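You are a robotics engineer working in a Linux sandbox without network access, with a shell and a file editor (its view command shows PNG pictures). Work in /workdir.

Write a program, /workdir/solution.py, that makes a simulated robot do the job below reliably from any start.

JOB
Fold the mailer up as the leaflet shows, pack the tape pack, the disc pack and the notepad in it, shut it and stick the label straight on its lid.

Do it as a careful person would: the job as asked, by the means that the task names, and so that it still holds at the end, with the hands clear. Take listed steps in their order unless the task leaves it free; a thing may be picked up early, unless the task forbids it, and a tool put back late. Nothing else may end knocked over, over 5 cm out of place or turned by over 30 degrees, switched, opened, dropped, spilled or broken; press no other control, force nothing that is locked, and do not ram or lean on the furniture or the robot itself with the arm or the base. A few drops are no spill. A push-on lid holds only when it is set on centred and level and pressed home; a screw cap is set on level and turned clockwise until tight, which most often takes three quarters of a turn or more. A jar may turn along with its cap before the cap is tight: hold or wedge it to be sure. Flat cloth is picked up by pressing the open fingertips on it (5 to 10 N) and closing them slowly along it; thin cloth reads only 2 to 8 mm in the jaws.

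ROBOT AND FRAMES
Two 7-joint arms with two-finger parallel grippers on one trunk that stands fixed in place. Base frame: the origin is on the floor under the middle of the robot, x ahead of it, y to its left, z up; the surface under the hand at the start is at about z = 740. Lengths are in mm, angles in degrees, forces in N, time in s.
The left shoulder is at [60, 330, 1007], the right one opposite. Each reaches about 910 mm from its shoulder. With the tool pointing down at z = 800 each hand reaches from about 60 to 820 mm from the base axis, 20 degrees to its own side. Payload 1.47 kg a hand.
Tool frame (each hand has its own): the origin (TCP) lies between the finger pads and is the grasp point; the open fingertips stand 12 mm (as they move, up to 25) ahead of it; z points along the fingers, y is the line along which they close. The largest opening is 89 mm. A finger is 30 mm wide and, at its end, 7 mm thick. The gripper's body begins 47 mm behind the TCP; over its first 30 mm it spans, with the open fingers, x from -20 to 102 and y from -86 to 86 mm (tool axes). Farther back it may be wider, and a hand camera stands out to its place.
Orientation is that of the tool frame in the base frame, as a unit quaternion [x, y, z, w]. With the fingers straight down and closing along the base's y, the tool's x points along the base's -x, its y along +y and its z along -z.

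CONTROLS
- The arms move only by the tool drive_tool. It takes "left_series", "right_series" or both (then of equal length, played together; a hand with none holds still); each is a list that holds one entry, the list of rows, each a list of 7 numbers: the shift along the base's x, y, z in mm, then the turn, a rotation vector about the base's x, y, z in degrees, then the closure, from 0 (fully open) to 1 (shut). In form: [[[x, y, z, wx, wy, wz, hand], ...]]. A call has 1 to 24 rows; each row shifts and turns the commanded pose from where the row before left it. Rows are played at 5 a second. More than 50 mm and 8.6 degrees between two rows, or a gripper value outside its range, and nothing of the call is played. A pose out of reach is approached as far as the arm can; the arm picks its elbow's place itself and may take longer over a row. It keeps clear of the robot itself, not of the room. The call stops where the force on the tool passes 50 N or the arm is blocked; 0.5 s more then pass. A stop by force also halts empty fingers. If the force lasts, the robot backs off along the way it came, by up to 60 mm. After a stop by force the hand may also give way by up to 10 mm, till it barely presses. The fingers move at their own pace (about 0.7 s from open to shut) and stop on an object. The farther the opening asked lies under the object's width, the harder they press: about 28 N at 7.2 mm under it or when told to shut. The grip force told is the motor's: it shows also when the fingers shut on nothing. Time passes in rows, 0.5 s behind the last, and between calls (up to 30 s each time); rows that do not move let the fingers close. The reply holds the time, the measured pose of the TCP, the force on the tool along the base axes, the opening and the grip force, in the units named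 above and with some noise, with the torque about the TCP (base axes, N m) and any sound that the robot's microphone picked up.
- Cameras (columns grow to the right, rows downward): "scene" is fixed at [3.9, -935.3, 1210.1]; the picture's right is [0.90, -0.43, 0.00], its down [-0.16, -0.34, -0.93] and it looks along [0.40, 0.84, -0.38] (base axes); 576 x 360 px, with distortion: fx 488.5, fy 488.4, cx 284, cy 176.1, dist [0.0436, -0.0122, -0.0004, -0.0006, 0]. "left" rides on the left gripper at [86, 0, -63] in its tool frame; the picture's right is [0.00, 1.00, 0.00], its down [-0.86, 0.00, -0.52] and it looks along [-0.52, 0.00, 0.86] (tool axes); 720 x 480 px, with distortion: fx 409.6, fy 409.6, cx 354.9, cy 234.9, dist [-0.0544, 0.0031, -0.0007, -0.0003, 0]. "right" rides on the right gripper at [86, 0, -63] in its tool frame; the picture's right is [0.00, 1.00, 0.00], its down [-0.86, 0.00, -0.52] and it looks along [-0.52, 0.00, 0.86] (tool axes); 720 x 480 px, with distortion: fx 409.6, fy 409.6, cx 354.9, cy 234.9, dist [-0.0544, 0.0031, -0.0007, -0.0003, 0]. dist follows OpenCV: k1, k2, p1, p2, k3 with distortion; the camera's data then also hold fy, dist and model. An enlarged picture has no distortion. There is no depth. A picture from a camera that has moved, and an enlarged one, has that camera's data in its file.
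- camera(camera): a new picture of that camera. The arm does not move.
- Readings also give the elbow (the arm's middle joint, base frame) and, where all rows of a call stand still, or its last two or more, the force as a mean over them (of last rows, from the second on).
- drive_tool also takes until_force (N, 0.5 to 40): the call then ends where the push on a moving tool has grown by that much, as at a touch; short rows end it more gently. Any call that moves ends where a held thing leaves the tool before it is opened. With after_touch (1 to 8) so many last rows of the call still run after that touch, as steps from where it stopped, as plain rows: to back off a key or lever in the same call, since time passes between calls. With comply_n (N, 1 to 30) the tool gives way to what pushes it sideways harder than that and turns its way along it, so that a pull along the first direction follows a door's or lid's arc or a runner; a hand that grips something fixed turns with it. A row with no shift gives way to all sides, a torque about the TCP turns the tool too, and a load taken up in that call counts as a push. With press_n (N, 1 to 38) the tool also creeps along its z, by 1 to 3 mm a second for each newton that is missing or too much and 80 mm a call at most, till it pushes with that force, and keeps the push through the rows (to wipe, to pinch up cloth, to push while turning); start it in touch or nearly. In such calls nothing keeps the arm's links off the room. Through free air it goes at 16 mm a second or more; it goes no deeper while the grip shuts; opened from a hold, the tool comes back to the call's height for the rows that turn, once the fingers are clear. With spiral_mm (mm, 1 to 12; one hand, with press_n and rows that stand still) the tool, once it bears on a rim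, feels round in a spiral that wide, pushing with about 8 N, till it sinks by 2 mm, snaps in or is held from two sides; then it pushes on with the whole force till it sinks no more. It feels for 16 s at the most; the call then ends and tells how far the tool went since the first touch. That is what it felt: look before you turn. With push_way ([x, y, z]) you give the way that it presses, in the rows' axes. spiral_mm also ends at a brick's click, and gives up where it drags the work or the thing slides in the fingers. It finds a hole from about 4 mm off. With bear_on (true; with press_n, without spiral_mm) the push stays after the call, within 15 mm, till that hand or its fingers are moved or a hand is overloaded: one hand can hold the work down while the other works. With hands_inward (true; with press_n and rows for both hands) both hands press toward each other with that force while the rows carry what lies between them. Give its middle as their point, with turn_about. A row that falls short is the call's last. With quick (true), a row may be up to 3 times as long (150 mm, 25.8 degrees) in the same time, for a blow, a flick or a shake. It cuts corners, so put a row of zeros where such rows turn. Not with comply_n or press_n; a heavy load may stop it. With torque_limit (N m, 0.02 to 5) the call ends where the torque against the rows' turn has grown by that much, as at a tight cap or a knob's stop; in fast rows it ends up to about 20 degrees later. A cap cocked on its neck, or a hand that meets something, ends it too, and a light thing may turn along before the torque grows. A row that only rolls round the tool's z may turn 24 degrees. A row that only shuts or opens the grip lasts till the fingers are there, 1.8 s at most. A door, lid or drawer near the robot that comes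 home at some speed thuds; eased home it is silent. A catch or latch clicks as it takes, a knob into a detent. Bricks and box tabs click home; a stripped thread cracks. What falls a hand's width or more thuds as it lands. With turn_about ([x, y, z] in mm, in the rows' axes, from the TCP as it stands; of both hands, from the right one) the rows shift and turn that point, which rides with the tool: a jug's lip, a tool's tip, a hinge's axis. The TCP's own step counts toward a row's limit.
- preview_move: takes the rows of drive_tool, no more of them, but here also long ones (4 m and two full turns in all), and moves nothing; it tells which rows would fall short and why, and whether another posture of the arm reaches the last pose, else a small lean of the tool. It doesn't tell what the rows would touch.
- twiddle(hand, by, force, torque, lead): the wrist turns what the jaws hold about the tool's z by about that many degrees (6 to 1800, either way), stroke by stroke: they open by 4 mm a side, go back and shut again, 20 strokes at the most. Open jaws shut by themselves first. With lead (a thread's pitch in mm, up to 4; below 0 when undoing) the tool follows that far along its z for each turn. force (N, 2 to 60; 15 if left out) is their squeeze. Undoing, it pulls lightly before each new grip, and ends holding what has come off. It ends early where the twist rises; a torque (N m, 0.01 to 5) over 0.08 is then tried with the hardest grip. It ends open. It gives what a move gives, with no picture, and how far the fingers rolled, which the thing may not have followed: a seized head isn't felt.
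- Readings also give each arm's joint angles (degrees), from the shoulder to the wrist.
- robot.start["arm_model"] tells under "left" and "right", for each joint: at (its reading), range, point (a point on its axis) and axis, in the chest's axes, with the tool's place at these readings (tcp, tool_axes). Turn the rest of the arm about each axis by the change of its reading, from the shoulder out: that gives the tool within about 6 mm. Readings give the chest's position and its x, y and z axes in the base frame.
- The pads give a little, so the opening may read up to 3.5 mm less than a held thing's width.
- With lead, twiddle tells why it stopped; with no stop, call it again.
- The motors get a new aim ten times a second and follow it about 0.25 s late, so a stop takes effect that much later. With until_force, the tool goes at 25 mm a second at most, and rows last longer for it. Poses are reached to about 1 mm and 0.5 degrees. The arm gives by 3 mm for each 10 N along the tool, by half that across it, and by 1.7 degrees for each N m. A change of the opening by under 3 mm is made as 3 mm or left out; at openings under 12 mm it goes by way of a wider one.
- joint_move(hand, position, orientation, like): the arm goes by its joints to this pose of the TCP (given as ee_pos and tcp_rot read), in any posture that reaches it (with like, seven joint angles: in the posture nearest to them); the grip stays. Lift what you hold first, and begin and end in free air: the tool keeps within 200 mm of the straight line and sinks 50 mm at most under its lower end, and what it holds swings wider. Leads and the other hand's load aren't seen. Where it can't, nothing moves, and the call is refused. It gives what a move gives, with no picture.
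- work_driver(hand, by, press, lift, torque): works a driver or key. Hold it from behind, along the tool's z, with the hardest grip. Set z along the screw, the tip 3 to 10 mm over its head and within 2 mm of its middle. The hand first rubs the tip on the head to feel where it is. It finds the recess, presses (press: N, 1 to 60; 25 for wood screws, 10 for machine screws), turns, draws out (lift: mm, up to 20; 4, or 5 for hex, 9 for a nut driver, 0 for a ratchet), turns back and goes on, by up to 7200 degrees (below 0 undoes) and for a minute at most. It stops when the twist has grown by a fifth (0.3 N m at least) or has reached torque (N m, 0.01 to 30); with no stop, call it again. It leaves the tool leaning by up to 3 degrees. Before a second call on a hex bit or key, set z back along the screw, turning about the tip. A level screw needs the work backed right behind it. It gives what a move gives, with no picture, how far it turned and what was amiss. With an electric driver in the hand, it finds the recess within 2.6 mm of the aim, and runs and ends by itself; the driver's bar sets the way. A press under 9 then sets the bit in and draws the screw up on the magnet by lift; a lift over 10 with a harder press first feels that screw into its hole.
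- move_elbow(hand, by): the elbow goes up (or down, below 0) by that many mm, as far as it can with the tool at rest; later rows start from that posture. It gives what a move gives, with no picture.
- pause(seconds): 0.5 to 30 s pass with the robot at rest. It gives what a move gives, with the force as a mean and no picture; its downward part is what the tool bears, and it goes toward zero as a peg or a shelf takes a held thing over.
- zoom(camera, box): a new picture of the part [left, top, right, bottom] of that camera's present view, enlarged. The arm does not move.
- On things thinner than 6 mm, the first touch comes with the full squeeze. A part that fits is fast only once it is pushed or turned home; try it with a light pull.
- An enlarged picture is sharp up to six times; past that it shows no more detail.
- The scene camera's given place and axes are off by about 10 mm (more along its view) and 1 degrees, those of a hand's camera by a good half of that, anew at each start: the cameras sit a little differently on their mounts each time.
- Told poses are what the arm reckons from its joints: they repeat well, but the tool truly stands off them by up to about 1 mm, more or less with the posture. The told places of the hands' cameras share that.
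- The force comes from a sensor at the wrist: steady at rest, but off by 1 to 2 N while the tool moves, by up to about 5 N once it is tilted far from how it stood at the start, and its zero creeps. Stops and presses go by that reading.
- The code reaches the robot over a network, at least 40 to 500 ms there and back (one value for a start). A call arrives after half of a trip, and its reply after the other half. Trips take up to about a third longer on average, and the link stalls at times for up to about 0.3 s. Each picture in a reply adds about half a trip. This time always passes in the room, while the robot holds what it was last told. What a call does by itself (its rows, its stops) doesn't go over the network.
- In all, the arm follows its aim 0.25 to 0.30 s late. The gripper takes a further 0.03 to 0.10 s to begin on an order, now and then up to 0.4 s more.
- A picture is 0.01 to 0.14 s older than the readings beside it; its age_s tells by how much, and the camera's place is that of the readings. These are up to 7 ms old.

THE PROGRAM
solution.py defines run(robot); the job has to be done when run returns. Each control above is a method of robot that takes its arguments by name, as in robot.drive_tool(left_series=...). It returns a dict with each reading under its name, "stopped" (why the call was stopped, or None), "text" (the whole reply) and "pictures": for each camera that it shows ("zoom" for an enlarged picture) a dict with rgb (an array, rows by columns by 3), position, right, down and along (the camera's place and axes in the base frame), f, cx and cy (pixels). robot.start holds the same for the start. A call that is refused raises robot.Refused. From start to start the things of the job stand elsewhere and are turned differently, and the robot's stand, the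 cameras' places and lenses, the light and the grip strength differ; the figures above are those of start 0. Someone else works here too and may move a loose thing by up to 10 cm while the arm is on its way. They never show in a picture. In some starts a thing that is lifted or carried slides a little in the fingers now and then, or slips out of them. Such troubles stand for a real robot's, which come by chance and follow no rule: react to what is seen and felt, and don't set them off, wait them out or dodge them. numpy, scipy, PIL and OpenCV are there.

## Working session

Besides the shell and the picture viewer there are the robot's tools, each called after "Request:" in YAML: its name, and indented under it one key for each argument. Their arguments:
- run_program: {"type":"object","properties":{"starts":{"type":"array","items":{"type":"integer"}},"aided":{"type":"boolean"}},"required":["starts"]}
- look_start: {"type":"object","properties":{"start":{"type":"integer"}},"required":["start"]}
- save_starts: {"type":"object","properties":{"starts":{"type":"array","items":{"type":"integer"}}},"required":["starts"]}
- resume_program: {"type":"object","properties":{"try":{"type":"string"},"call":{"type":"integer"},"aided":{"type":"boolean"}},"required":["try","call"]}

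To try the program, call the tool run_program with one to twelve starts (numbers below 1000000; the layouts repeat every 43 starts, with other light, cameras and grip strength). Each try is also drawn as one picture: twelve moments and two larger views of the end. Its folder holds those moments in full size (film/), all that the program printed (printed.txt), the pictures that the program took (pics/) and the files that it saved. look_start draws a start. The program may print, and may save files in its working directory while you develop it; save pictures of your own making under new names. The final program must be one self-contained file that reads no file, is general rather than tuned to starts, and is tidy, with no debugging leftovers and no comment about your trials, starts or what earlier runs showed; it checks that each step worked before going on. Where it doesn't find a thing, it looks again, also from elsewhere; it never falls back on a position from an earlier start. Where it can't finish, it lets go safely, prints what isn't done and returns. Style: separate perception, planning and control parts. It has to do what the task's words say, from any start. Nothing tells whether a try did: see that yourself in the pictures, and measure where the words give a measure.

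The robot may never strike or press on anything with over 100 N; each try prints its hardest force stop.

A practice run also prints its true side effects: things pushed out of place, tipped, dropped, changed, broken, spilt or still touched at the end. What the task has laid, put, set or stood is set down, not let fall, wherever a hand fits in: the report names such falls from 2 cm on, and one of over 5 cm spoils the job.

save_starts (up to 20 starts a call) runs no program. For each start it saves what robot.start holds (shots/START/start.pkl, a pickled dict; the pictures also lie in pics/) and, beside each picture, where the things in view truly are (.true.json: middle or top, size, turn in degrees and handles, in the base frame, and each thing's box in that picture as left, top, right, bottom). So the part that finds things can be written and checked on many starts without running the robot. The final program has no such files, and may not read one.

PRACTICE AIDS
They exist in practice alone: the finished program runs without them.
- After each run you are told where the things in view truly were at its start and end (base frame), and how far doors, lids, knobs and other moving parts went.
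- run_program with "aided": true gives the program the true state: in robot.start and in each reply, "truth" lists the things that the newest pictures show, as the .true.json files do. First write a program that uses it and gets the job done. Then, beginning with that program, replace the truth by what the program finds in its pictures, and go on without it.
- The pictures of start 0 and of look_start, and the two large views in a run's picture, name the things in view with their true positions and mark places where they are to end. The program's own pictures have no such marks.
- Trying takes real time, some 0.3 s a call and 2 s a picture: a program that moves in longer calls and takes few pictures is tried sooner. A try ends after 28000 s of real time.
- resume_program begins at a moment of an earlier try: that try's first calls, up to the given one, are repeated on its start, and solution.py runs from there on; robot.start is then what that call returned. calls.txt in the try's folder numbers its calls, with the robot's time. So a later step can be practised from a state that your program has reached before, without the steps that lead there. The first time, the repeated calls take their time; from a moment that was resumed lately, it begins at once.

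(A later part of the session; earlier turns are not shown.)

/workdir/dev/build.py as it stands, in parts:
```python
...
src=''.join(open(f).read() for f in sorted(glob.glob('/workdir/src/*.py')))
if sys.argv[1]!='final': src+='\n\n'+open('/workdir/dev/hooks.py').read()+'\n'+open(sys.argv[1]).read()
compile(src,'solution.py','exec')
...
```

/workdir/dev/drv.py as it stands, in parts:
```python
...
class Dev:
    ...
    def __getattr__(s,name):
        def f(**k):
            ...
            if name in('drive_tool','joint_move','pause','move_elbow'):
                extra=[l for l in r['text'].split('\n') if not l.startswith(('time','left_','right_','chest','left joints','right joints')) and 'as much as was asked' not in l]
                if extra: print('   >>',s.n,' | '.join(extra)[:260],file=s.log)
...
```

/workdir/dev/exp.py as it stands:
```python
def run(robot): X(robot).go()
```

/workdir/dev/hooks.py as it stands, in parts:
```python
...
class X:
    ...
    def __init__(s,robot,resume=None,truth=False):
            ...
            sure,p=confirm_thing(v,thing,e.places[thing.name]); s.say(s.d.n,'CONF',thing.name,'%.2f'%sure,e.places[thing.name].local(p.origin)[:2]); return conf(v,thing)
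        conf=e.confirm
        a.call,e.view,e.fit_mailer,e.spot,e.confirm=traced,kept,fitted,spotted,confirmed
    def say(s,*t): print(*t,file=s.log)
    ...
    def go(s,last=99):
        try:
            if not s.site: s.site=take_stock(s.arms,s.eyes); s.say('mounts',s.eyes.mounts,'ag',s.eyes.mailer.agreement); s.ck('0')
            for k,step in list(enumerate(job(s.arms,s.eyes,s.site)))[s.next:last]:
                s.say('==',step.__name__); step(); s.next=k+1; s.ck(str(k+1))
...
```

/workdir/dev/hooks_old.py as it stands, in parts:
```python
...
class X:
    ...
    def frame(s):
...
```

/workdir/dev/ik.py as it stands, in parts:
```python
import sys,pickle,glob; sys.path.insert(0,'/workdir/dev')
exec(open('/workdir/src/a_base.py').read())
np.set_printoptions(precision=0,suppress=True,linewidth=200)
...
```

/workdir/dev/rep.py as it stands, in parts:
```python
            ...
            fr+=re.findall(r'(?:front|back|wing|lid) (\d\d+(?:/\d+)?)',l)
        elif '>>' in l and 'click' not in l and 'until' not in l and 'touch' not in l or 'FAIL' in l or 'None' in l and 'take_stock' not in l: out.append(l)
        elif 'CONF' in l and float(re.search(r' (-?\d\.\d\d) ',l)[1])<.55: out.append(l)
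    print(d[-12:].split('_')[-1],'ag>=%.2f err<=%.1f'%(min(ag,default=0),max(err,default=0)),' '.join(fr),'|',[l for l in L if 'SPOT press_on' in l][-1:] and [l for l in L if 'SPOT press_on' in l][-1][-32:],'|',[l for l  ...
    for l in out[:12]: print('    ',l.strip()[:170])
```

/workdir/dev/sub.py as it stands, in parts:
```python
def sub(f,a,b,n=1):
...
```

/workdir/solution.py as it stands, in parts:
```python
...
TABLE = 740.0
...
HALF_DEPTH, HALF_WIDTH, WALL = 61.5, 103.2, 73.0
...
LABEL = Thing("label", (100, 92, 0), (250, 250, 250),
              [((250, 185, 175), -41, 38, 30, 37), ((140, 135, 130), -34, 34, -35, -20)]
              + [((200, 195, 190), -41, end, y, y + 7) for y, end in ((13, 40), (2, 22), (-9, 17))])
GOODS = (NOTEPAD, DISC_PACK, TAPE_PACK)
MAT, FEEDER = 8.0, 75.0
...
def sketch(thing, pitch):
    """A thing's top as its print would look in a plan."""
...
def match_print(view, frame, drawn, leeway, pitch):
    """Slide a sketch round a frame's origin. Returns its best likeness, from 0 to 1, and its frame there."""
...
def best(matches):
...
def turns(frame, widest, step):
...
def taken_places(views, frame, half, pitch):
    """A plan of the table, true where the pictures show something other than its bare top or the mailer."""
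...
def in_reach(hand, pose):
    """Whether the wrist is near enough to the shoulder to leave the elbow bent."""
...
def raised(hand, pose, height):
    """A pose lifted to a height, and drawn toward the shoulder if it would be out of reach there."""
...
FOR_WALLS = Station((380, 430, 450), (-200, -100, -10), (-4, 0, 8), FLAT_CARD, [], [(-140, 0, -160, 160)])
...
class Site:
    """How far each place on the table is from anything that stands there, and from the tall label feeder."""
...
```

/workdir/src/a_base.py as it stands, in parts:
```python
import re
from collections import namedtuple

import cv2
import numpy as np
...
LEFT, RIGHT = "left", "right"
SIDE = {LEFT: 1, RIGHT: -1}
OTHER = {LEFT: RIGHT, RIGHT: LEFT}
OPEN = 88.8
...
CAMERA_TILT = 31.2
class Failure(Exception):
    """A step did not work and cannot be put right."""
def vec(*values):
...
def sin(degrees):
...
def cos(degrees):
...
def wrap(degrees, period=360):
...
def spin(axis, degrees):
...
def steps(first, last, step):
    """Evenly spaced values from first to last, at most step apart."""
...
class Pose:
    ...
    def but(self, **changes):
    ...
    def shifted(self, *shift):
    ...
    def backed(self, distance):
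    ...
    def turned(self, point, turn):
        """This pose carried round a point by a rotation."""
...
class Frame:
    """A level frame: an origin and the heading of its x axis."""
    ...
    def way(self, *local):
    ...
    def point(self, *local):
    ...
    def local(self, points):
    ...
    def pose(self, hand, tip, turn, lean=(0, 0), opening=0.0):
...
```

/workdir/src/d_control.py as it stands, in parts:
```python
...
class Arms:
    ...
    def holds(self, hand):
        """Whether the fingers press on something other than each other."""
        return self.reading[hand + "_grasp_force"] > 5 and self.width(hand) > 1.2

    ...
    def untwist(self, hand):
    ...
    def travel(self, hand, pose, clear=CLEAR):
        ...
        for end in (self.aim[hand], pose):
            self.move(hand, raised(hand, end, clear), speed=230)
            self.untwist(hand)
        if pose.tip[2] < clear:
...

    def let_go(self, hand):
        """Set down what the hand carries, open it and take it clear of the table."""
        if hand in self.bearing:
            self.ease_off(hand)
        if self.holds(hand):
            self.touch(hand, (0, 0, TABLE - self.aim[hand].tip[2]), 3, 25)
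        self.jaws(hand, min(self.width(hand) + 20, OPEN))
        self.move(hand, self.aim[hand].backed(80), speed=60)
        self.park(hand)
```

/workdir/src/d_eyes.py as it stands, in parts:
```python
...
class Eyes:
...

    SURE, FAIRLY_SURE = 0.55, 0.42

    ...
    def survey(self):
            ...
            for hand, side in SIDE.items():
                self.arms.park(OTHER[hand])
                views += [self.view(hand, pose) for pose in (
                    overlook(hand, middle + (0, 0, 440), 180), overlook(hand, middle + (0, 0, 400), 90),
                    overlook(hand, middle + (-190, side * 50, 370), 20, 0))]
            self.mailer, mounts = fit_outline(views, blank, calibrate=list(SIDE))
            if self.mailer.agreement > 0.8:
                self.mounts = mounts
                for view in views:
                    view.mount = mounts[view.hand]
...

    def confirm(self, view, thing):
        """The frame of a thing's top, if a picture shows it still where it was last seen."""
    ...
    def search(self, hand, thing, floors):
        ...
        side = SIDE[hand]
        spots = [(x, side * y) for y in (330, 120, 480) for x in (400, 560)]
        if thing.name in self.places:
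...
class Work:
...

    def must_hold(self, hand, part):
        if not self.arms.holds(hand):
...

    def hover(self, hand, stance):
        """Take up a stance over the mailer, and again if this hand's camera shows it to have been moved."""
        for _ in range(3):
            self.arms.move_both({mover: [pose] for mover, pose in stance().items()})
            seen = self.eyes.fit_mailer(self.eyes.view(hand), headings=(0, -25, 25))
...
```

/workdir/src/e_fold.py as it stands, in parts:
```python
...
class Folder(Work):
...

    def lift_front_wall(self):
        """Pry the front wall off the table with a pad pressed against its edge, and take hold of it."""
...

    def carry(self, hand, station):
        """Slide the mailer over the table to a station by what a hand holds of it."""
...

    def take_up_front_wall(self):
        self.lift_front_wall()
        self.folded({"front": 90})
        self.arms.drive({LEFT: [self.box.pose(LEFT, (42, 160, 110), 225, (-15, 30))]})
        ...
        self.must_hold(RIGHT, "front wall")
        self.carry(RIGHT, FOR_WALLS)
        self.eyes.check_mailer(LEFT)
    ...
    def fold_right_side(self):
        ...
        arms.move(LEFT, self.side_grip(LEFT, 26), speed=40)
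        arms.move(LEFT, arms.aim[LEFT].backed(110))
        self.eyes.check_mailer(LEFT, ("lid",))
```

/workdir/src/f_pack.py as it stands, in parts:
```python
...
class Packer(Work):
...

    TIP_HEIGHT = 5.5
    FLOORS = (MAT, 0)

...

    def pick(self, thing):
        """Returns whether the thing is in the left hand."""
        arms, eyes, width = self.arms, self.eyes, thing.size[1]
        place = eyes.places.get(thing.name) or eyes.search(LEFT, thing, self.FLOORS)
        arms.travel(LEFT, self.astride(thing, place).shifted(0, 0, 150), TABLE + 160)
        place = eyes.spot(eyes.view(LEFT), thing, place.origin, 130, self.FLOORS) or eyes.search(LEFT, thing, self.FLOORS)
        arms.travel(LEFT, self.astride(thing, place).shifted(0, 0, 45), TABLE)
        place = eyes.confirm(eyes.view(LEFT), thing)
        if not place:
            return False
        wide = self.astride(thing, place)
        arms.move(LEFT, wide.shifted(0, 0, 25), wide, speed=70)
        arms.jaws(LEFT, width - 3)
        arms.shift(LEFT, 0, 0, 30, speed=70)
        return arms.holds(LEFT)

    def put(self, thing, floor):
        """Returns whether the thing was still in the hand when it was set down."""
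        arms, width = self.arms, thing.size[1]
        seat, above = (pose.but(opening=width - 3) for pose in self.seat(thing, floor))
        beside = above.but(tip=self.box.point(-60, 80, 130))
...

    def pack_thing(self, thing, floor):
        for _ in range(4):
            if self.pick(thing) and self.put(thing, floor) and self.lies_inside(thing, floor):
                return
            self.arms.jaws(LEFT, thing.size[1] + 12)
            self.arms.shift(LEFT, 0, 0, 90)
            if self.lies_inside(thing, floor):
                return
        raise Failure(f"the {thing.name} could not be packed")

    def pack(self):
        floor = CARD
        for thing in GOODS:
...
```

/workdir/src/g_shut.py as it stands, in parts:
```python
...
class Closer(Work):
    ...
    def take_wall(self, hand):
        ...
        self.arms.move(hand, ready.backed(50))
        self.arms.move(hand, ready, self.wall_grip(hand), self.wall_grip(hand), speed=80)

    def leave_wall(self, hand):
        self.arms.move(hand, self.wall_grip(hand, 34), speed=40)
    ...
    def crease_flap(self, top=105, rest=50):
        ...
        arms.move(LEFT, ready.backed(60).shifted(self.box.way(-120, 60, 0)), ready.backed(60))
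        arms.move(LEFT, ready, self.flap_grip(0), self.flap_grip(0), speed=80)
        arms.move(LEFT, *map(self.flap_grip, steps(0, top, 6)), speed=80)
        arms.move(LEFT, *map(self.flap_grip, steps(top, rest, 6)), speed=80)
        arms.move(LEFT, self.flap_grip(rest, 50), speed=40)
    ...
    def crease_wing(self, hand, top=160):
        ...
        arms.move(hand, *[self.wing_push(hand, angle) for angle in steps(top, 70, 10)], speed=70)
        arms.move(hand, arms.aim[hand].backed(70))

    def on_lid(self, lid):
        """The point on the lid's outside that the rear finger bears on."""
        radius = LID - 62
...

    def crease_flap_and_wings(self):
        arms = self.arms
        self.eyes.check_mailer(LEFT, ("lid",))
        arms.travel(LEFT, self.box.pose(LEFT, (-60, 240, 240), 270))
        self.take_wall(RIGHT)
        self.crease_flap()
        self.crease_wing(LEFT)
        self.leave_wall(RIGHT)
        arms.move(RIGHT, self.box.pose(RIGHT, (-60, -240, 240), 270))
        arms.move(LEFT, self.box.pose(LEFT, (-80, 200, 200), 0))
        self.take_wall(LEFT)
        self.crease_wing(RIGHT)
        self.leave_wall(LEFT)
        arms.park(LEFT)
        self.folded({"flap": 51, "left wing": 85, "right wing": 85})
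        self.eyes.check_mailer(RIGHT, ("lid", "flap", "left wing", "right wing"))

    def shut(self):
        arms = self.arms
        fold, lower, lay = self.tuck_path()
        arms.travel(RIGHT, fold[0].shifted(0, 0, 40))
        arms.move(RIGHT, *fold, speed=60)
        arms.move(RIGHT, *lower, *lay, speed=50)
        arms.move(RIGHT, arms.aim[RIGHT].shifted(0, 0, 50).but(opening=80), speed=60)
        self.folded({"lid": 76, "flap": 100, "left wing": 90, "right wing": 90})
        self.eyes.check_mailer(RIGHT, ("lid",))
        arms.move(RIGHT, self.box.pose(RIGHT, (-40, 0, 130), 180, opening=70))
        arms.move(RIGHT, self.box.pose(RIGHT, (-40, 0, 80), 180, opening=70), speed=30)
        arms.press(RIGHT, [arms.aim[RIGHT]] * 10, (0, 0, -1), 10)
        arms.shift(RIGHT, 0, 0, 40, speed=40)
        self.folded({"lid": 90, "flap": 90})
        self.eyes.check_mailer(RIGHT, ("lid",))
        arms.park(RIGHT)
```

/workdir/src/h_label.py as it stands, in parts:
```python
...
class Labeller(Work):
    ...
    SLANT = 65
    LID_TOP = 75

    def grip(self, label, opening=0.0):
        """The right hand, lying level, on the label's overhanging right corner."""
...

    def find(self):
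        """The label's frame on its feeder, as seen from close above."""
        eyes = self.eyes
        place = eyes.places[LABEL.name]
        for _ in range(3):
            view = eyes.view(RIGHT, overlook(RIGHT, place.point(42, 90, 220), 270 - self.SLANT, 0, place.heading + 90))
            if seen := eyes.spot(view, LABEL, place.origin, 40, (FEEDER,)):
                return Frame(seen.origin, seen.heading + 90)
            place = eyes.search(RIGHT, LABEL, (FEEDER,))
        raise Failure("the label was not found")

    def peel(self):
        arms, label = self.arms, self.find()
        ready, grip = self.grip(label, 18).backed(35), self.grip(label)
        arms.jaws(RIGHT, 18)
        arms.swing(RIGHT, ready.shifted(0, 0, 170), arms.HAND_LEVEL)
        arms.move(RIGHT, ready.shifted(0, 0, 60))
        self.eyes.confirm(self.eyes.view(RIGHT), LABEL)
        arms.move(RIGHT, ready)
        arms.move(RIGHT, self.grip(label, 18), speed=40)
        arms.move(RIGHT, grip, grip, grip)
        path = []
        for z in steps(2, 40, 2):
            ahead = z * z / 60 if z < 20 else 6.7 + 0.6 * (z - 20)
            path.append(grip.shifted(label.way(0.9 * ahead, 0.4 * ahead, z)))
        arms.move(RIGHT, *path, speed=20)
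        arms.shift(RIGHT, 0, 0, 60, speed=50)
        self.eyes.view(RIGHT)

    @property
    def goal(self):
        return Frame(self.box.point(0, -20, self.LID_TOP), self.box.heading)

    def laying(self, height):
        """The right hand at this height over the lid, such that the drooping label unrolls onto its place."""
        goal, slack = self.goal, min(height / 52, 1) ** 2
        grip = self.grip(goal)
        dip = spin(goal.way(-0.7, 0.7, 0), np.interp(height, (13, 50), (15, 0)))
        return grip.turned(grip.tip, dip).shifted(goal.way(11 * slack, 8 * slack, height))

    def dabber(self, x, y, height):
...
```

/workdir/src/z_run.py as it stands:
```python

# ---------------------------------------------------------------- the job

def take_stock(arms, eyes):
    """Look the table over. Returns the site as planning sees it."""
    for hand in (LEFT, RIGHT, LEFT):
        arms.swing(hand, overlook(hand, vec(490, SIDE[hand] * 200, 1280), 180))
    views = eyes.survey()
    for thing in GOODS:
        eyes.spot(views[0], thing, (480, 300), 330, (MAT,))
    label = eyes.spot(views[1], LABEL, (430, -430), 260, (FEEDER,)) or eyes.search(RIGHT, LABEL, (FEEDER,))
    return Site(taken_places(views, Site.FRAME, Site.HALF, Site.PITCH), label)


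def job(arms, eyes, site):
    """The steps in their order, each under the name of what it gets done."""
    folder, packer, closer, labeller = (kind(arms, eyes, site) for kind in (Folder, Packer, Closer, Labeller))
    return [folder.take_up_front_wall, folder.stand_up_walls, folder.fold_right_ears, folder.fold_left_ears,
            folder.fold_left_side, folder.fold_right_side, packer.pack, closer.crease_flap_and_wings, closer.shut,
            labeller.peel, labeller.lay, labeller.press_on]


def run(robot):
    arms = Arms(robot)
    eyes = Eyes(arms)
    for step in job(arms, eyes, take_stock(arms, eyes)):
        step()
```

```bash
cd /workdir; python3 - <<'E'
exec(open('dev/sub.py').read())
sub('src/d_control.py','''        """Whether the fingers press on something other than each other."""
        return self.reading[hand + "_grasp_force"] > 5 and self.width(hand) > 1.2''','''        """Whether something keeps the fingers from shutting as far as they were told."""
        return self.width(hand) > self.aim[hand].opening + 1.2''')
sub('src/d_eyes.py','for y in (330, 120, 480) for x in (400, 560)]','for y in (260, 430, 60) for x in (400, 580)]')
sub('src/d_eyes.py','''    def must_hold(''','''    def insist(self, step, free):
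        """Do a step. If it fails, let go, see how the mailer and its free folds stand now, and do it again."""
        for _ in range(2):
            try:
                return step()
            except Failure:
                for hand in SIDE:
                    self.arms.let_go(hand)
                self.eyes.check_mailer(LEFT, free)
                self.arms.park(LEFT)
        return step()

    def must_hold(''')
sub('src/d_eyes.py','''    def confirm(self''','''    def glimpse(self, view, thing, frame, leeway, widest):
        """The frame of a print that is seen too aslant or too bent for its edges to be judged, or None."""
        drawn = sketch(thing, 1.5)
        likeness, place = best(match_print(view, turned, drawn, leeway, 1.5) for turned in turns(frame, widest, 0.5))
        return place if likeness > self.LIKELY else None

    def confirm(self''')
sub('src/d_eyes.py','SURE, FAIRLY_SURE = 0.55, 0.42','SURE, FAIRLY_SURE, LIKELY = 0.55, 0.42, 0.32')
# ---- front wall
s=open('src/e_fold.py').read()
a=s.index('    def lift_front_wall('); b=s.index('    def carry(')
s=s[:a]+'''    def prying_pad(self, x, z, opening=44):
        return self.box.pad_pose(RIGHT, (x, -self.GRIP_Y, z), (1, 0, 0), 90, (-6, 0), opening)

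    def prying_stance(self, height):
        """The right pad before the front wall's edge, and the left hand in line with it over the base."""
        holders = [self.box.pose(LEFT, (42, -self.GRIP_Y, 17), 225, (22 - aside, 20 + 2 * aside)) for aside in range(16)]
        holder = next((pose for pose in holders if in_reach(LEFT, pose)), holders[-1])
        return {LEFT: holder.shifted(0, 0, min(height, 50)), RIGHT: self.prying_pad(-HALF_DEPTH - WALL - 6, 7 + height)}

    def pry_front_wall(self):
        """Press a pad against the edge of the flat wall, and lift it by that until its crease gives."""
        arms, box = self.arms, self.box

        def edge(angle):
            return box.way(-WALL * cos(angle), 0, WALL * sin(angle))

        arms.press(RIGHT, [arms.aim[RIGHT]] * 8, box.way(1, 0, -0.1), 14)
        for first, last in ((0, 8), (8, 20), (20, 35), (35, 50)):
            now, middle = arms.aim[RIGHT], (first + last) / 2
            path = [now.shifted(edge(angle) - edge(first)) for angle in steps(first, last, 1.5 if first < 10 else 3)[1:]]
            arms.press(RIGHT, path, box.way(cos(middle), 0, -sin(middle)), 14)

    def scoop_front_wall(self):
        """Reach under the wall that has sprung back part of the way, stand it up and take hold of it."""
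        arms, pad, outside = self.arms, self.prying_pad, -HALF_DEPTH - WALL - 8
        arms.move(RIGHT, pad(-115, 62), pad(outside, 50, 70), pad(outside, 6, 70), speed=70)
        arms.move(RIGHT, *[pad(-HALF_DEPTH - WALL * cos(angle), max(6, 79 * sin(angle) - 29),
                               np.interp(angle, (25, 50, 90), (70, 38, 16))) for angle in steps(20, 86, 6)], speed=50)
        arms.move(RIGHT, self.front_grip(RIGHT, opening=14), self.front_grip(RIGHT), speed=40)

    def lift_front_wall(self):
        arms = self.arms
        for hand in (RIGHT, LEFT):
            arms.travel(hand, self.prying_stance(150)[hand])
        for height in (150, 40, 0):
            self.hover(RIGHT, self.prying_stance, height)
        arms.touch(RIGHT, (0, 0, -12))
        self.hold_down(LEFT, 34)
        self.pry_front_wall()
        self.scoop_front_wall()
        arms.ease_off(LEFT)
        arms.move(RIGHT, self.front_grip(RIGHT), speed=40)
        arms.drive({LEFT: [self.box.pose(LEFT, (42, 160, 110), 225, (-15, 30))]})
        arms.park(LEFT)
        self.must_hold(RIGHT, "front wall")
        self.folded({"front": 90})

'''+s[b:]
a=s.index('    def take_up_front_wall('); b=s.index('        self.carry(RIGHT, FOR_WALLS)')
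s=s[:a]+'''    def take_up_front_wall(self):
        self.insist(self.lift_front_wall, ("front",))
'''+s[b:]
open('src/e_fold.py','w').write(s)
sub('src/d_eyes.py','def hover(self, hand, stance):','def hover(self, hand, stance, height):')
sub('src/d_eyes.py','stance().items()','stance(height).items()')
sub('src/d_eyes.py','''                self.arms.park(OTHER[hand])
                self.eyes.check_mailer(hand)
            else:
                moved = np.linalg.norm(seen.frame.origin - self.box.origin)
                self.eyes.mailer = seen
                if moved < 6:
                    return
''','''                raise Failure("the mailer is not where it was")
            if np.linalg.norm(seen.frame.origin - self.box.origin) < 5:
                return
            self.eyes.mailer = seen
            self.arms.move_both({mover: [self.arms.aim[mover].shifted(0, 0, 20)] for mover in SIDE})
''')
# ---- packing
s=open('src/f_pack.py').read()
a=s.index('    def pick('); b=s.index('    def put(')
s=s[:a]+'''    def pick(self, thing):
        """Returns whether the thing is in the left hand. It may be moved at any time, so the hand keeps looking."""
        arms, eyes, width = self.arms, self.eyes, thing.size[1]
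        place = eyes.places.get(thing.name) or eyes.search(LEFT, thing, self.FLOORS)
        view = eyes.view(LEFT, self.astride(thing, place).backed(170), TABLE + 170)
        place = eyes.spot(view, thing, place.origin, 130, self.FLOORS) or eyes.search(LEFT, thing, self.FLOORS)
        arms.move(LEFT, raised(LEFT, self.astride(thing, place), TABLE + 130))
        place = eyes.confirm(eyes.view(LEFT, self.astride(thing, place).shifted(0, 0, 35), TABLE), thing)
        if not place:
            return False
        wide = self.astride(thing, place)
        arms.move(LEFT, wide.shifted(0, 0, 20), speed=70)
        if arms.touch(LEFT, wide.tip - arms.aim[LEFT].tip, 4, 25):
            return False
        if abs(arms.jaws(LEFT, width - self.SQUEEZE) - width) > 3.5 or not arms.holds(LEFT):
            return False
        arms.shift(LEFT, 0, 0, 30, speed=70)
        return arms.holds(LEFT)

'''+s[b:]
s=s.replace('pose.but(opening=width - 3)','pose.but(opening=width - self.SQUEEZE)').replace('    TIP_HEIGHT = 5.5\n','    TIP_HEIGHT, SQUEEZE = 5.5, 3.0\n')
a=s.index('    def pack_thing('); b=s.index('    def pack(self)')
s=s[:a]+'''    def pack_thing(self, thing, floor):
        arms = self.arms
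        for _ in range(5):
            picked = self.pick(thing)
            if not (picked and self.put(thing, floor)):
                arms.set_down(LEFT)
                arms.shift(LEFT, 0, 0, 60)
            if picked and self.lies_inside(thing, floor):
                return
        raise Failure(f"the {thing.name} could not be packed")

'''+s[b:]
open('src/f_pack.py','w').write(s)
sub('src/d_control.py','''    def let_go(self, hand):
        """Set down what the hand carries, open it and take it clear of the table."""
        if hand in self.bearing:
            self.ease_off(hand)
        if self.holds(hand):
            self.touch(hand, (0, 0, TABLE - self.aim[hand].tip[2]), 3, 25)
        self.jaws(hand, min(self.width(hand) + 20, OPEN))
''','''    def set_down(self, hand):
        """Lower whatever the hand may carry until it rests on something, and open."""
        if self.holds(hand):
            self.touch(hand, (0, 0, TABLE - self.aim[hand].tip[2]), 3, 25)
        self.jaws(hand, min(self.width(hand) + 20, OPEN))

    def let_go(self, hand):
        """End whatever the hand is doing, and take it out of the way."""
        if hand in self.bearing:
            self.ease_off(hand)
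        self.set_down(hand)
''')
sub('src/d_control.py','''        self.move(hand, self.aim[hand].backed(80), speed=60)
        self.park(hand)''','''        if self.aim[hand].tip[2] < self.CLEAR - 5:
            self.drive({hand: [self.aim[hand].backed(80)]}, 60)
        self.park(hand)''')
sub('src/d_control.py','''            self.move(hand, raised(hand, end, clear), speed=230)
            self.untwist(hand)''','''            if (high := raised(hand, end, clear)) is not self.aim[hand]:
                self.move(hand, high, speed=230)
            self.untwist(hand)''')
# ---- shutting
s=open('src/g_shut.py').read()
a=s.index('    def crease_flap_and_wings(')
s=s[:a]+'''    def crease_flap_and_wings(self):
        arms = self.arms
        self.eyes.check_mailer(LEFT, ("lid",))
        arms.travel(LEFT, self.box.pose(LEFT, (-60, 240, 240), 270))
        self.take_wall(RIGHT)
        if not self.folds.get("flap"):
            self.crease_flap()
        self.crease_wing(LEFT)
        self.leave_wall(RIGHT)
        arms.move(RIGHT, self.box.pose(RIGHT, (-60, -240, 240), 270))
        arms.move(LEFT, self.box.pose(LEFT, (-80, 200, 200), 0))
        self.take_wall(LEFT)
        self.crease_wing(RIGHT)
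        self.leave_wall(LEFT)
        arms.park(LEFT)
        self.eyes.check_mailer(RIGHT, ("lid", "flap"))

    def tuck_in(self):
        self.crease_flap_and_wings()
        arms = self.arms
        fold, lower, lay = self.tuck_path()
        arms.travel(RIGHT, fold[0].shifted(0, 0, 40))
        arms.move(RIGHT, *fold, speed=60)
        arms.move(RIGHT, *lower, *lay, speed=50)
        arms.move(RIGHT, arms.aim[RIGHT].shifted(0, 0, 50).but(opening=80), speed=60)
        self.folded({"lid": 78, "flap": 100})
        self.eyes.check_mailer(RIGHT, ("lid",))
        if self.folds["lid"] < 62:
            raise Failure("the lid's flap did not go into the mailer")

    def shut(self):
        arms = self.arms
        self.insist(self.tuck_in, ("lid", "flap"))
        for force in (10, 14, 18):
            arms.move(RIGHT, self.box.pose(RIGHT, (-40, 0, 130), 180, opening=70))
            arms.move(RIGHT, self.box.pose(RIGHT, (-40, 0, 80), 180, opening=70), speed=30)
            arms.press(RIGHT, [arms.aim[RIGHT]] * 10, (0, 0, -1), force)
            arms.shift(RIGHT, 0, 0, 40, speed=40)
            self.folded({"lid": 86, "flap": 90})
            self.eyes.check_mailer(RIGHT, ("lid",))
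            if self.folds["lid"] > 87:
                self.folded({"lid": 91})
                return
        raise Failure("the lid does not stay shut")
'''
s=s.replace('top=160','top=163').replace('''        arms.move(LEFT, arms.aim[LEFT].backed(110))

    def wing_push''','''        arms.move(LEFT, arms.aim[LEFT].backed(110))
        self.folded({"flap": rest})

    def wing_push''').replace('''        arms.move(hand, arms.aim[hand].backed(70))

    def on_lid''','''        arms.move(hand, arms.aim[hand].backed(70))
        self.folded({f"{hand} wing": 93})

    def on_lid''').replace('''        arms.move(LEFT, ready, self.flap_grip(0), self.flap_grip(0), speed=80)
''','''        arms.move(LEFT, ready, self.flap_grip(0), self.flap_grip(0), speed=80)
        self.must_hold(LEFT, "lid's flap")
''').replace('''self.wall_grip(hand), self.wall_grip(hand), speed=80)
''','''self.wall_grip(hand), self.wall_grip(hand), speed=80)
        self.must_hold(hand, "side wall")
''')
open('src/g_shut.py','w').write(s)
# ---- label
s=open('src/h_label.py').read()
a=s.index('    def find(self)')
s=s[:a]+'''    def find(self):
        """The label's frame on its feeder, as seen from close above."""
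        eyes = self.eyes
        place = eyes.places[LABEL.name]
        for _ in range(3):
            view = eyes.view(RIGHT, overlook(RIGHT, place.point(42, 90, 220), 270 - self.SLANT, 0, place.heading + 90))
            if seen := eyes.spot(view, LABEL, place.origin, 40, (FEEDER,)):
                return Frame(seen.origin, seen.heading + 90)
            place = eyes.search(RIGHT, LABEL, (FEEDER,))
        raise Failure("the label was not found")

    def approach(self):
        """Bring the level hand before the label, and again if that is moved meanwhile. Returns the label's frame."""
        arms, eyes, before = self.arms, self.eyes, None
        for _ in range(3):
            label = self.find()
            ready = self.grip(label, 18).backed(35)
            arms.jaws(RIGHT, 18)
            if not arms.swing(RIGHT, ready.shifted(0, 0, 170), arms.HAND_LEVEL):
                arms.move(RIGHT, ready.shifted(0, 0, 170))
            arms.move(RIGHT, ready.shifted(0, 0, 60))
            unmoved = before and np.linalg.norm(before.origin - label.origin) < 5
            if unmoved or eyes.glimpse(eyes.view(RIGHT), LABEL, eyes.places[LABEL.name], 14, 1):
                arms.move(RIGHT, ready)
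                return label
            before = label
            self.withdraw()
        raise Failure("the label does not stay in its place")

    def withdraw(self):
        """Take the level hand up and point it down again."""
        self.arms.move(RIGHT, raised(RIGHT, self.arms.aim[RIGHT], TABLE + 240))
        self.arms.swing(RIGHT, Frame((450, -420, self.arms.CLEAR), 0).pose(RIGHT, (0, 0, 0), 270 - self.SLANT))

    def peel(self):
        arms, label = self.arms, self.approach()
        grip = self.grip(label)
        arms.move(RIGHT, self.grip(label, 18), speed=40)
        arms.move(RIGHT, grip, grip, grip)
        path = []
        for z in steps(2, 40, 2):
            ahead = z * z / 60 if z < 20 else 6.7 + 0.6 * (z - 20)
            path.append(grip.shifted(label.way(0.9 * ahead, 0.4 * ahead, z)))
        arms.move(RIGHT, *path, speed=20)
        arms.shift(RIGHT, 0, 0, 60, speed=50)

    @property
    def goal(self):
        return Frame(self.box.point(0, -20, self.LID_TOP), self.box.heading)

    def laying(self, goal, height):
        """The right hand at this height over the lid, such that the drooping label unrolls onto a goal."""
        grip, slack = self.grip(goal), min(height / 52, 1) ** 2
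        dip = spin(goal.way(-0.7, 0.7, 0), np.interp(height, (13, 50), (15, 0)))
        return grip.turned(grip.tip, dip).shifted(goal.way(11 * slack, 8 * slack, height))

    def fetch(self):
        """Bring the label over the lid. Returns the goal to aim at, which allows for how it hangs in the fingers."""
        arms, eyes, goal = self.arms, self.eyes, self.goal
        hanging = Frame(goal.point(*self.HANGS), goal.heading - 90 + self.HANGS_TURNED)
        for _ in range(3):
            self.peel()
            arms.move(RIGHT, self.laying(goal, 100), speed=100)
            arms.move(RIGHT, self.laying(goal, 70), speed=50)
            view = eyes.view(LEFT, overlook(LEFT, goal.point(10, 30, 290), 90, 25, goal.heading))
            if seen := eyes.glimpse(view, LABEL, hanging, 30, 20):
                aim = Frame(hanging.origin, goal.heading - wrap(seen.heading - hanging.heading))
                return Frame(aim.point(-goal.local(seen.origin)), aim.heading)
            arms.park(LEFT)
            self.withdraw()
        raise Failure("the label did not come off its feeder")

    def dabber(self, x, y, height):
        return self.goal.pose(LEFT, (x, y, height), 225, (6, 6))

    def lay(self):
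        """Lay the label down, and hold it there while the right hand draws its finger out from under the glue."""
        arms, aim = self.arms, self.fetch()
        arms.move(RIGHT, *[self.laying(aim, height) for height in steps(70, 13, 4)], speed=25)
        arms.move(LEFT, self.dabber(28, 42, 92), self.dabber(8, 12, 12))
        arms.touch(LEFT, (0, 0, -20))
        arms.bear(LEFT, 16)
        arms.move(RIGHT, arms.aim[RIGHT].but(opening=14).shifted(0, 0, 7), speed=25)
        arms.shift(RIGHT, aim.way(-29, -29, 0), speed=20)
        arms.ease_off(LEFT)
        arms.move(RIGHT, arms.aim[RIGHT].backed(30).shifted(0, 0, 80))
        arms.park(RIGHT)

    def press_on(self):
        for x, y in ((0, -32), (-32, -32), (-32, 0), (-32, 32), (0, 32), (32, 32), (32, 0), (32, -32)):
            self.arms.move(LEFT, self.dabber(x, y, 22), self.dabber(x, y, 8), speed=120)
            self.arms.touch(LEFT, (0, 0, -16), 5, 25)
            self.arms.move(LEFT, self.dabber(x, y, 22), speed=120)
        view = self.eyes.view(LEFT, overlook(LEFT, self.goal.point(0, 0, 260), 180, CAMERA_TILT, self.box.heading))
        self.arms.park(LEFT)
        label = self.eyes.spot(view, LABEL, self.goal.origin, 60, (self.LID_TOP,))
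        if not label:
            raise Failure("the label is not to be seen on the lid")
        if abs(wrap(label.heading + 90 - self.box.heading)) > 5:
            raise Failure("the label sticks askew")
'''
s=s.replace('    LID_TOP = 75\n','    LID_TOP = 75\n    HANGS, HANGS_TURNED = (7.0, 3.0, 40), 3.0\n')
open('src/h_label.py','w').write(s)
open('src/z_run.py','w').write('''

# ---------------------------------------------------------------- the job

TASKS = ("fold the walls up", "fold the ears in", "roll the side walls over", "pack the goods", "shut the lid",
         "stick the label on")


def take_stock(arms, eyes):
    """Look the table over. Returns the site as planning sees it."""
    for hand in (LEFT, RIGHT, LEFT):
        arms.swing(hand, overlook(hand, vec(490, SIDE[hand] * 200, 1280), 180))
    views = eyes.survey()
    for thing in GOODS:
        any(eyes.spot(view, thing, (480, 300), 330, (MAT,)) for view in views[:5])
    label = eyes.spot(views[1], LABEL, (430, -430), 260, (FEEDER,)) or eyes.search(RIGHT, LABEL, (FEEDER,))
    return Site(taken_places(views, Site.FRAME, Site.HALF, Site.PITCH), label)


def job(arms, eyes, site):
    """The steps of each of the tasks."""
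    folder, packer, closer, labeller = (kind(arms, eyes, site) for kind in (Folder, Packer, Closer, Labeller))
    return [(folder.take_up_front_wall, folder.stand_up_walls), (folder.fold_right_ears, folder.fold_left_ears),
            (folder.fold_left_side, folder.fold_right_side), (packer.pack,), (closer.shut,),
            (labeller.lay, labeller.press_on)]


def run(robot):
    arms = Arms(robot)
    eyes = Eyes(arms)
    done = 0
    try:
        for task in job(arms, eyes, take_stock(arms, eyes)):
            for step in task:
                step()
            done += 1
        print("The mailer is folded, packed, shut and labelled.")
    except (Failure, robot.Refused) as trouble:
        for hand in SIDE:
            with suppress(Failure, robot.Refused):
                arms.let_go(hand)
        print(f"Stopped, since {trouble}. Not done: {', '.join(TASKS[done:])}.")
''')
sub('src/a_base.py','from collections import namedtuple\n','from collections import namedtuple\nfrom contextlib import suppress\n')
sub('dev/hooks.py','enumerate(job(s.arms,s.eyes,s.site))','enumerate(sum(job(s.arms,s.eyes,s.site),()))')
sub('dev/hooks.py',"        conf=e.confirm\n","""        conf=e.confirm; gl=e.glimpse
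        def glimpsed(v,thing,f,*r):
            p=gl(v,thing,f,*r); s.say(s.d.n,'GLIMPSE',p and (f.local(p.origin)[:2],'%.1f'%wrap(p.heading-f.heading))); return p
        e.glimpse=glimpsed
        lg=a.let_go
        def letgo(h): s.say(s.d.n,'RETRY',h,sys.exc_info()[1]); lg(h)
        a.let_go=letgo
""")
sub('dev/drv.py',"and 'as much as was asked' not in l]","and 'as much as was asked' not in l and not l.startswith('stops so far')]")
sub('dev/rep.py',"or 'FAIL' in l or","or 'FAIL' in l or 'RETRY' in l or")
sub('dev/rep.py',"    print(d[-12:]","""    E=[(int(m[2]),int(m[3]),l.split()[0]+l.split()[1]) for l in L for m in [re.search(r' L\\(.*?E\\((-?\\d+),(-?\\d+),(\\d+)\\)',l)] if m]
    if E: out.append('L elbow max y %s'%(max(E),)+' '+' '.join(l.split('GLIMPSE')[1].replace('array','') for l in L if 'GLIMPSE' in l))
    print(d[-12:]""")
E
python3 dev/build.py final && cp solution.py v/final_a.py && python3 dev/build.py dev/exp.py
```

```text
(no output)
```

Request:
run_program:
  starts: [44,65,79,58]
  aided: true

```text
start 44: the program ran to its end; ended at 989 s after 419 calls; force stops 0; side effects: none; picture: runs/058_start44/film.png
truly, at the start (base frame, mm): mailer middle [487.0, -132.0, 741.0], turned -102.0 degrees; tape pack middle [653.0, 237.0, 756.0], turned 95.0 degrees; mailer inside top [491.0, -133.0, 743.0], turned -102.0 degrees; disc pack middle [554.0, 234.0, 756.0], turned 88.0 degrees; notepad middle [454.0, 231.0, 756.0], turned 97.0 degrees; label middle [397.0, -486.0, 815.0], turned -72.0 degrees; goods board middle [554.0, 234.0, 744.0], turned 92.0 degrees; mailer front wall middle [392.0, -111.0, 741.0], turned to 0.0 degrees (shut 90.0, open 0.0); mailer left inner wall middle [534.0, 82.0, 741.0], turned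 to 0.0 degrees (shut 90.0, open 0.0); mailer right front ear middle [366.0, -236.0, 741.0], turned to -0.0 degrees (shut 90.0, open 0.0); mailer right outer wall middle [457.0, -269.0, 741.0], turned to 0.0 degrees (shut 90.0, open 0.0); mailer right wall top middle [449.0, -308.0, 741.0], turned to 0.0 degrees (shut 90.0, open 0.0); mailer left wall top middle [526.0, 43.0, 741.0], turned to 0.0 degrees (shut 90.0, open 0.0); mailer back wall middle [583.0, -153.0, 741.0], turned to -0.0 degrees (shut 90.0, open 0.0); mailer right back ear middle [554.0, -278.0, 741.0], turned to 0.0 degrees (shut 90.0, open 0.0); mailer right inner wall middle [440.0, -346.0, 741.0], turned to 0.0 degrees (shut 90.0, open 0.0)
truly, at the end (base frame, mm): label middle [470.0, -103.0, 814.0], turned -88.0 degrees; label feeder middle [432.0, -475.0, 777.0], turned -72.0 degrees; cream t-shirt middle [606.0, 499.0, 775.0], its own corners (two of the hem, then the upper outer ends) [[574.0, 487.0, 753.0], [600.0, 481.0, 746.0], [664.0, 413.0, 746.0], [578.0, 599.0, 747.0]], the middle of its top edge [649.0, 516.0, 747.0], 21% lying open; plywood tub middle [605.0, 500.0, 780.0], turned -90.0 degrees; mailer right wall top middle [469.0, -185.0, 814.0], turned to 90.7 degrees (shut 90.0, open 0.0); mailer right outer wall middle [469.0, -188.0, 778.0], turned to 89.6 degrees (shut 90.0, open 0.0); mailer right lid wing middle [471.0, -176.0, 785.0], turned to 90.5 degrees (shut 90.0, open 0.0); mailer right inner wall middle [469.0, -181.0, 778.0], turned to 88.7 degrees (shut 90.0, open 0.0); goods board middle [554.0, 234.0, 744.0], turned 92.0 degrees; mailer lid middle [473.0, -85.0, 812.0], turned to 91.5 degrees (shut 90.0, open 0.0); sponge middle [80.0, 588.0, 876.0]; mailer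 front wall middle [410.0, -83.0, 778.0], turned to 89.4 degrees (shut 90.0, open 0.0); mailer tuck flap middle [413.0, -83.0, 777.0], turned to 88.1 degrees (shut 90.0, open 0.0); mailer back wall middle [533.0, -86.0, 778.0], turned to 90.7 degrees (shut 90.0, open 0.0)
truly, parts that move: mailer front wall turns from 90 (shut) to 0 (open) degrees: 0 at the start, 0 to 149.1 on the way, 89.4 at the end; mailer left inner wall turns from 90 (shut) to 0 (open) degrees: 0 at the start, 0 to 110 on the way, 89.8 at the end; mailer right front ear turns from 90 (shut) to 0 (open) degrees: -0 at the start, -30.9 to 142.5 on the way, 89.5 at the end; mailer right outer wall turns from 90 (shut) to 0 (open) degrees: 0 at the start, 0 to 90.2 on the way, 89.6 at the end; mailer right wall top turns from 90 (shut) to 0 (open) degrees: 0 at the start, 0 to 98.4 on the way, 90.7 at the end; mailer left wall top turns from 90 (shut) to 0 (open) degrees: 0 at the start, 0 to 98.2 on the way, 89.6 at the end; mailer back wall turns from 90 (shut) to 0 (open) degrees: -0 at the start, -0 to 143.9 on the way, 90.7 at the end; mailer right back ear turns from 90 (shut) to 0 (open) degrees: 0 at the start, -5.3 to 149.3 on the way, 89.6 at the end
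DONE 10

start 65: the program ran to its end; ended at 348 s after 152 calls; force stops 0; side effects: parcel front is still touched; picture: runs/058_start65/film.png
truly, at the start (base frame, mm): mailer middle [567.0, -62.0, 741.0], turned -122.0 degrees; tape pack middle [683.0, 342.0, 756.0], turned 96.0 degrees; mailer inside top [571.0, -64.0, 743.0], turned -122.0 degrees; disc pack middle [583.0, 337.0, 756.0], turned 89.0 degrees; notepad middle [483.0, 331.0, 756.0], turned 98.0 degrees; label middle [479.0, -413.0, 815.0], turned -61.0 degrees; sponge middle [180.0, 688.0, 876.0]; mailer right front ear middle [418.0, -120.0, 741.0], turned to -0.0 degrees (shut 90.0, open 0.0); mailer right outer wall middle [494.0, -181.0, 741.0], turned to 0.0 degrees (shut 90.0, open 0.0); mailer right wall top middle [473.0, -215.0, 741.0], turned to 0.0 degrees (shut 90.0, open 0.0); mailer right inner wall middle [453.0, -249.0, 741.0], turned to 0.0 degrees (shut 90.0, open 0.0); mailer front wall middle [484.0, -11.0, 741.0], turned to 0.0 degrees (shut 90.0, open 0.0); mailer right back ear middle [583.0, -221.0, 741.0], turned to 0.0 degrees (shut 90.0, open 0.0); label feeder middle [511.0, -395.0, 777.0], turned -61.0 degrees; mailer back wall middle [651.0, -113.0, 741.0], turned to -0.0 degrees (shut 90.0, open 0.0); mailer right lid wing middle [671.0, -265.0, 741.0], turned to 0.0 degrees (shut 90.0, open 0.0)
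truly, at the end (base frame, mm): mailer middle [440.0, -56.0, 742.0], turned -90.0 degrees; mailer inside top [444.0, -56.0, 743.0], turned -90.0 degrees; disc pack middle [583.0, 337.0, 756.0], turned 89.0 degrees; notepad middle [483.0, 331.0, 756.0], turned 98.0 degrees; label middle [479.0, -413.0, 815.0], turned -61.0 degrees; mailer right front ear middle [404.0, -160.0, 778.0], turned to 81.7 degrees (shut 90.0, open 0.0); mailer front wall middle [376.0, -57.0, 778.0], turned to 86.9 degrees (shut 90.0, open 0.0); mailer right back ear middle [485.0, -158.0, 783.0], turned to 85.2 degrees (shut 90.0, open 0.0); mailer right outer wall middle [440.0, -196.0, 742.0], turned to 0.3 degrees (shut 90.0, open 0.0); mailer back wall middle [512.0, -56.0, 777.0], turned to 73.8 degrees (shut 90.0, open 0.0); mailer right wall top middle [440.0, -236.0, 742.0], turned to 0.2 degrees (shut 90.0, open 0.0); mailer left inner wall middle [439.0, 163.0, 742.0], turned to 0.0 degrees (shut 90.0, open 0.0); mailer left front ear middle [403.0, 48.0, 778.0], turned to 81.1 degrees (shut 90.0, open 0.0); mailer left wall top middle [439.0, 124.0, 742.0], turned to -0.0 degrees (shut 90.0, open 0.0); mailer lid middle [538.0, -56.0, 869.0], turned to 0.3 degrees (shut 90.0, open 0.0); mailer right inner wall middle [440.0, -275.0, 742.0], turned to 0.1 degrees (shut 90.0, open 0.0)
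truly, parts that move: mailer right front ear turns from 90 (shut) to 0 (open) degrees: -0 at the start, -31.5 to 143.9 on the way, 81.7 at the end; mailer right outer wall turns from 90 (shut) to 0 (open) degrees: 0 at the start, 0 to 0.4 on the way, 0.3 at the end; mailer right wall top turns from 90 (shut) to 0 (open) degrees: 0 at the start, 0 to 0.2 on the way, 0.2 at the end; mailer right inner wall turns from 90 (shut) to 0 (open) degrees: 0 at the start, 0 to 0.2 on the way, 0.1 at the end; mailer front wall turns from 90 (shut) to 0 (open) degrees: 0 at the start, 0 to 149.2 on the way, 86.9 at the end; mailer right back ear turns from 90 (shut) to 0 (open) degrees: 0 at the start, -7.7 to 151 on the way, 85.2 at the end; mailer back wall turns from 90 (shut) to 0 (open) degrees: -0 at the start, -0 to 145.2 on the way, 73.8 at the end; mailer right lid wing turns from 90 (shut) to 0 (open) degrees: 0 at the start, 0 to 0.1 on the way, 0.1 at the end
FAILED 151 Failure a move was out of reach ['fold_left_side', 'raise_side', 'move', 'move_both']

start 79: the program ran to its end; ended at 146 s after 83 calls; force stops 0; side effects: none; picture: runs/058_start79/film.png
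truly, at the start (base frame, mm): mailer middle [461.0, 3.0, 741.0], turned -97.0 degrees; tape pack middle [366.0, 363.0, 756.0], turned -84.0 degrees; mailer inside top [465.0, 3.0, 743.0], turned -97.0 degrees; disc pack middle [466.0, 368.0, 756.0], turned -91.0 degrees; notepad middle [566.0, 372.0, 756.0], turned -82.0 degrees; label middle [422.0, -345.0, 815.0], turned -123.0 degrees; goods board middle [466.0, 368.0, 744.0], turned -87.0 degrees; mailer right outer wall middle [443.0, -135.0, 741.0], turned to 0.0 degrees (shut 90.0, open 0.0); mailer left inner wall middle [489.0, 221.0, 741.0], turned to 0.0 degrees (shut 90.0, open 0.0); mailer right wall top middle [438.0, -175.0, 741.0], turned to 0.0 degrees (shut 90.0, open 0.0); mailer right back ear middle [540.0, -136.0, 741.0], turned to 0.0 degrees (shut 90.0, open 0.0); mailer left wall top middle [484.0, 182.0, 741.0], turned to 0.0 degrees (shut 90.0, open 0.0); mailer right front ear middle [349.0, -111.0, 741.0], turned to -0.0 degrees (shut 90.0, open 0.0); mailer right inner wall middle [433.0, -214.0, 741.0], turned to 0.0 degrees (shut 90.0, open 0.0); mailer back wall middle [558.0, -9.0, 741.0], turned to -0.0 degrees (shut 90.0, open 0.0); mailer front wall middle [364.0, 16.0, 741.0], turned to 0.0 degrees (shut 90.0, open 0.0)
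truly, at the end (base frame, mm): mailer middle [461.0, 3.0, 741.0], turned -97.0 degrees; tape pack middle [366.0, 363.0, 756.0], turned -84.0 degrees; mailer inside top [465.0, 3.0, 743.0], turned -97.0 degrees; disc pack middle [466.0, 368.0, 756.0], turned -91.0 degrees; notepad middle [566.0, 372.0, 756.0], turned -82.0 degrees; label middle [422.0, -345.0, 815.0], turned -123.0 degrees; mailer front wall middle [364.0, 16.0, 741.0], turned to 0.0 degrees (shut 90.0, open 0.0); mailer back wall middle [558.0, -9.0, 741.0], turned to -0.0 degrees (shut 90.0, open 0.0); mailer right front ear middle [349.0, -111.0, 741.0], turned to -0.0 degrees (shut 90.0, open 0.0); mailer right back ear middle [540.0, -136.0, 741.0], turned to 0.0 degrees (shut 90.0, open 0.0); mailer right outer wall middle [443.0, -135.0, 741.0], turned to 0.0 degrees (shut 90.0, open 0.0); mailer lid middle [654.0, -22.0, 741.0], turned to -0.0 degrees (shut 90.0, open 0.0); mailer left back ear middle [573.0, 118.0, 741.0], turned to 0.0 degrees (shut 90.0, open 0.0); mailer left front ear middle [382.0, 142.0, 741.0], turned to -0.0 degrees (shut 90.0, open 0.0); mailer right wall top middle [438.0, -175.0, 741.0], turned to 0.0 degrees (shut 90.0, open 0.0); mailer left outer wall middle [479.0, 142.0, 741.0], turned to 0.0 degrees (shut 90.0, open 0.0)
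truly, parts that move: mailer right outer wall turns from 90 (shut) to 0 (open) degrees: 0 at the start, 0 to 0 on the way, 0 at the end; mailer left inner wall turns from 90 (shut) to 0 (open) degrees: 0 at the start, 0 to 0 on the way, 0 at the end; mailer right wall top turns from 90 (shut) to 0 (open) degrees: 0 at the start, 0 to 0 on the way, 0 at the end; mailer right back ear turns from 90 (shut) to 0 (open) degrees: 0 at the start, 0 to 0 on the way, 0 at the end; mailer left wall top turns from 90 (shut) to 0 (open) degrees: 0 at the start, 0 to 0 on the way, 0 at the end; mailer right front ear turns from 90 (shut) to 0 (open) degrees: -0 at the start, -0 to -0 on the way, -0 at the end; mailer right inner wall turns from 90 (shut) to 0 (open) degrees: 0 at the start, 0 to 0 on the way, 0 at the end; mailer back wall turns from 90 (shut) to 0 (open) degrees: -0 at the start, -0 to -0 on the way, -0 at the end
FAILED 82 Failure the mailer is not where it was ['take_up_front_wall', 'insist', 'lift_front_wall', 'hover']

start 58: the program ran to its end; ended at 168 s after 99 calls; force stops 0; side effects: none; picture: runs/058_start58/film.png
truly, at the start (base frame, mm): mailer middle [517.0, -209.0, 741.0], turned -68.0 degrees; tape pack middle [390.0, 183.0, 756.0], turned -84.0 degrees; mailer inside top [520.0, -208.0, 743.0], turned -68.0 degrees; disc pack middle [490.0, 188.0, 756.0], turned -91.0 degrees; notepad middle [590.0, 193.0, 756.0], turned -82.0 degrees; label middle [453.0, -561.0, 815.0], turned -113.0 degrees; mailer right front ear middle [474.0, -363.0, 741.0], turned to -0.0 degrees (shut 90.0, open 0.0); mailer front wall middle [426.0, -245.0, 741.0], turned to 0.0 degrees (shut 90.0, open 0.0); mailer left inner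 wall middle [436.0, -5.0, 741.0], turned to 0.0 degrees (shut 90.0, open 0.0); mailer right outer wall middle [568.0, -339.0, 741.0], turned to 0.0 degrees (shut 90.0, open 0.0); mailer left wall top middle [451.0, -42.0, 741.0], turned to 0.0 degrees (shut 90.0, open 0.0); mailer right wall top middle [583.0, -376.0, 741.0], turned to 0.0 degrees (shut 90.0, open 0.0); goods board middle [490.0, 188.0, 744.0], turned -87.0 degrees; mailer left outer wall middle [465.0, -79.0, 741.0], turned to 0.0 degrees (shut 90.0, open 0.0); mailer left back ear middle [560.0, -55.0, 741.0], turned to 0.0 degrees (shut 90.0, open 0.0); mailer right inner wall middle [597.0, -413.0, 741.0], turned to 0.0 degrees (shut 90.0, open 0.0)
truly, at the end (base frame, mm): mailer middle [517.0, -209.0, 741.0], turned -68.0 degrees; tape pack middle [390.0, 183.0, 756.0], turned -84.0 degrees; mailer inside top [520.0, -208.0, 743.0], turned -68.0 degrees; notepad middle [590.0, 193.0, 756.0], turned -82.0 degrees; label middle [453.0, -561.0, 815.0], turned -113.0 degrees; mailer front wall middle [426.0, -245.0, 741.0], turned to 0.0 degrees (shut 90.0, open 0.0); mailer back wall middle [608.0, -173.0, 741.0], turned to -0.0 degrees (shut 90.0, open 0.0); mailer right front ear middle [474.0, -363.0, 741.0], turned to -0.0 degrees (shut 90.0, open 0.0); mailer right back ear middle [653.0, -292.0, 741.0], turned to 0.0 degrees (shut 90.0, open 0.0); mailer right outer wall middle [568.0, -339.0, 741.0], turned to 0.0 degrees (shut 90.0, open 0.0); mailer lid middle [698.0, -138.0, 741.0], turned to -0.0 degrees (shut 90.0, open 0.0); mailer left back ear middle [560.0, -55.0, 741.0], turned to 0.0 degrees (shut 90.0, open 0.0); mailer left front ear middle [380.0, -126.0, 741.0], turned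 to -0.0 degrees (shut 90.0, open 0.0); mailer right wall top middle [583.0, -376.0, 741.0], turned to 0.0 degrees (shut 90.0, open 0.0); mailer left outer wall middle [465.0, -79.0, 741.0], turned to 0.0 degrees (shut 90.0, open 0.0); mailer right lid wing middle [741.0, -249.0, 741.0], turned to 0.0 degrees (shut 90.0, open 0.0)
truly, parts that move: mailer right front ear turns from 90 (shut) to 0 (open) degrees: -0 at the start, -0 to -0 on the way, -0 at the end; mailer front wall turns from 90 (shut) to 0 (open) degrees: 0 at the start, 0 to 0 on the way, 0 at the end; mailer left inner wall turns from 90 (shut) to 0 (open) degrees: 0 at the start, 0 to 0 on the way, 0 at the end; mailer right outer wall turns from 90 (shut) to 0 (open) degrees: 0 at the start, 0 to 0 on the way, 0 at the end; mailer left wall top turns from 90 (shut) to 0 (open) degrees: 0 at the start, 0 to 0 on the way, 0 at the end; mailer right wall top turns from 90 (shut) to 0 (open) degrees: 0 at the start, 0 to 0 on the way, 0 at the end; mailer left outer wall turns from 90 (shut) to 0 (open) degrees: 0 at the start, 0 to 0 on the way, 0 at the end; mailer left back ear turns from 90 (shut) to 0 (open) degrees: 0 at the start, 0 to 0 on the way, 0 at the end
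FAILED 98 Failure the mailer is not where it was ['take_up_front_wall', 'insist', 'lift_front_wall', 'hover']
```

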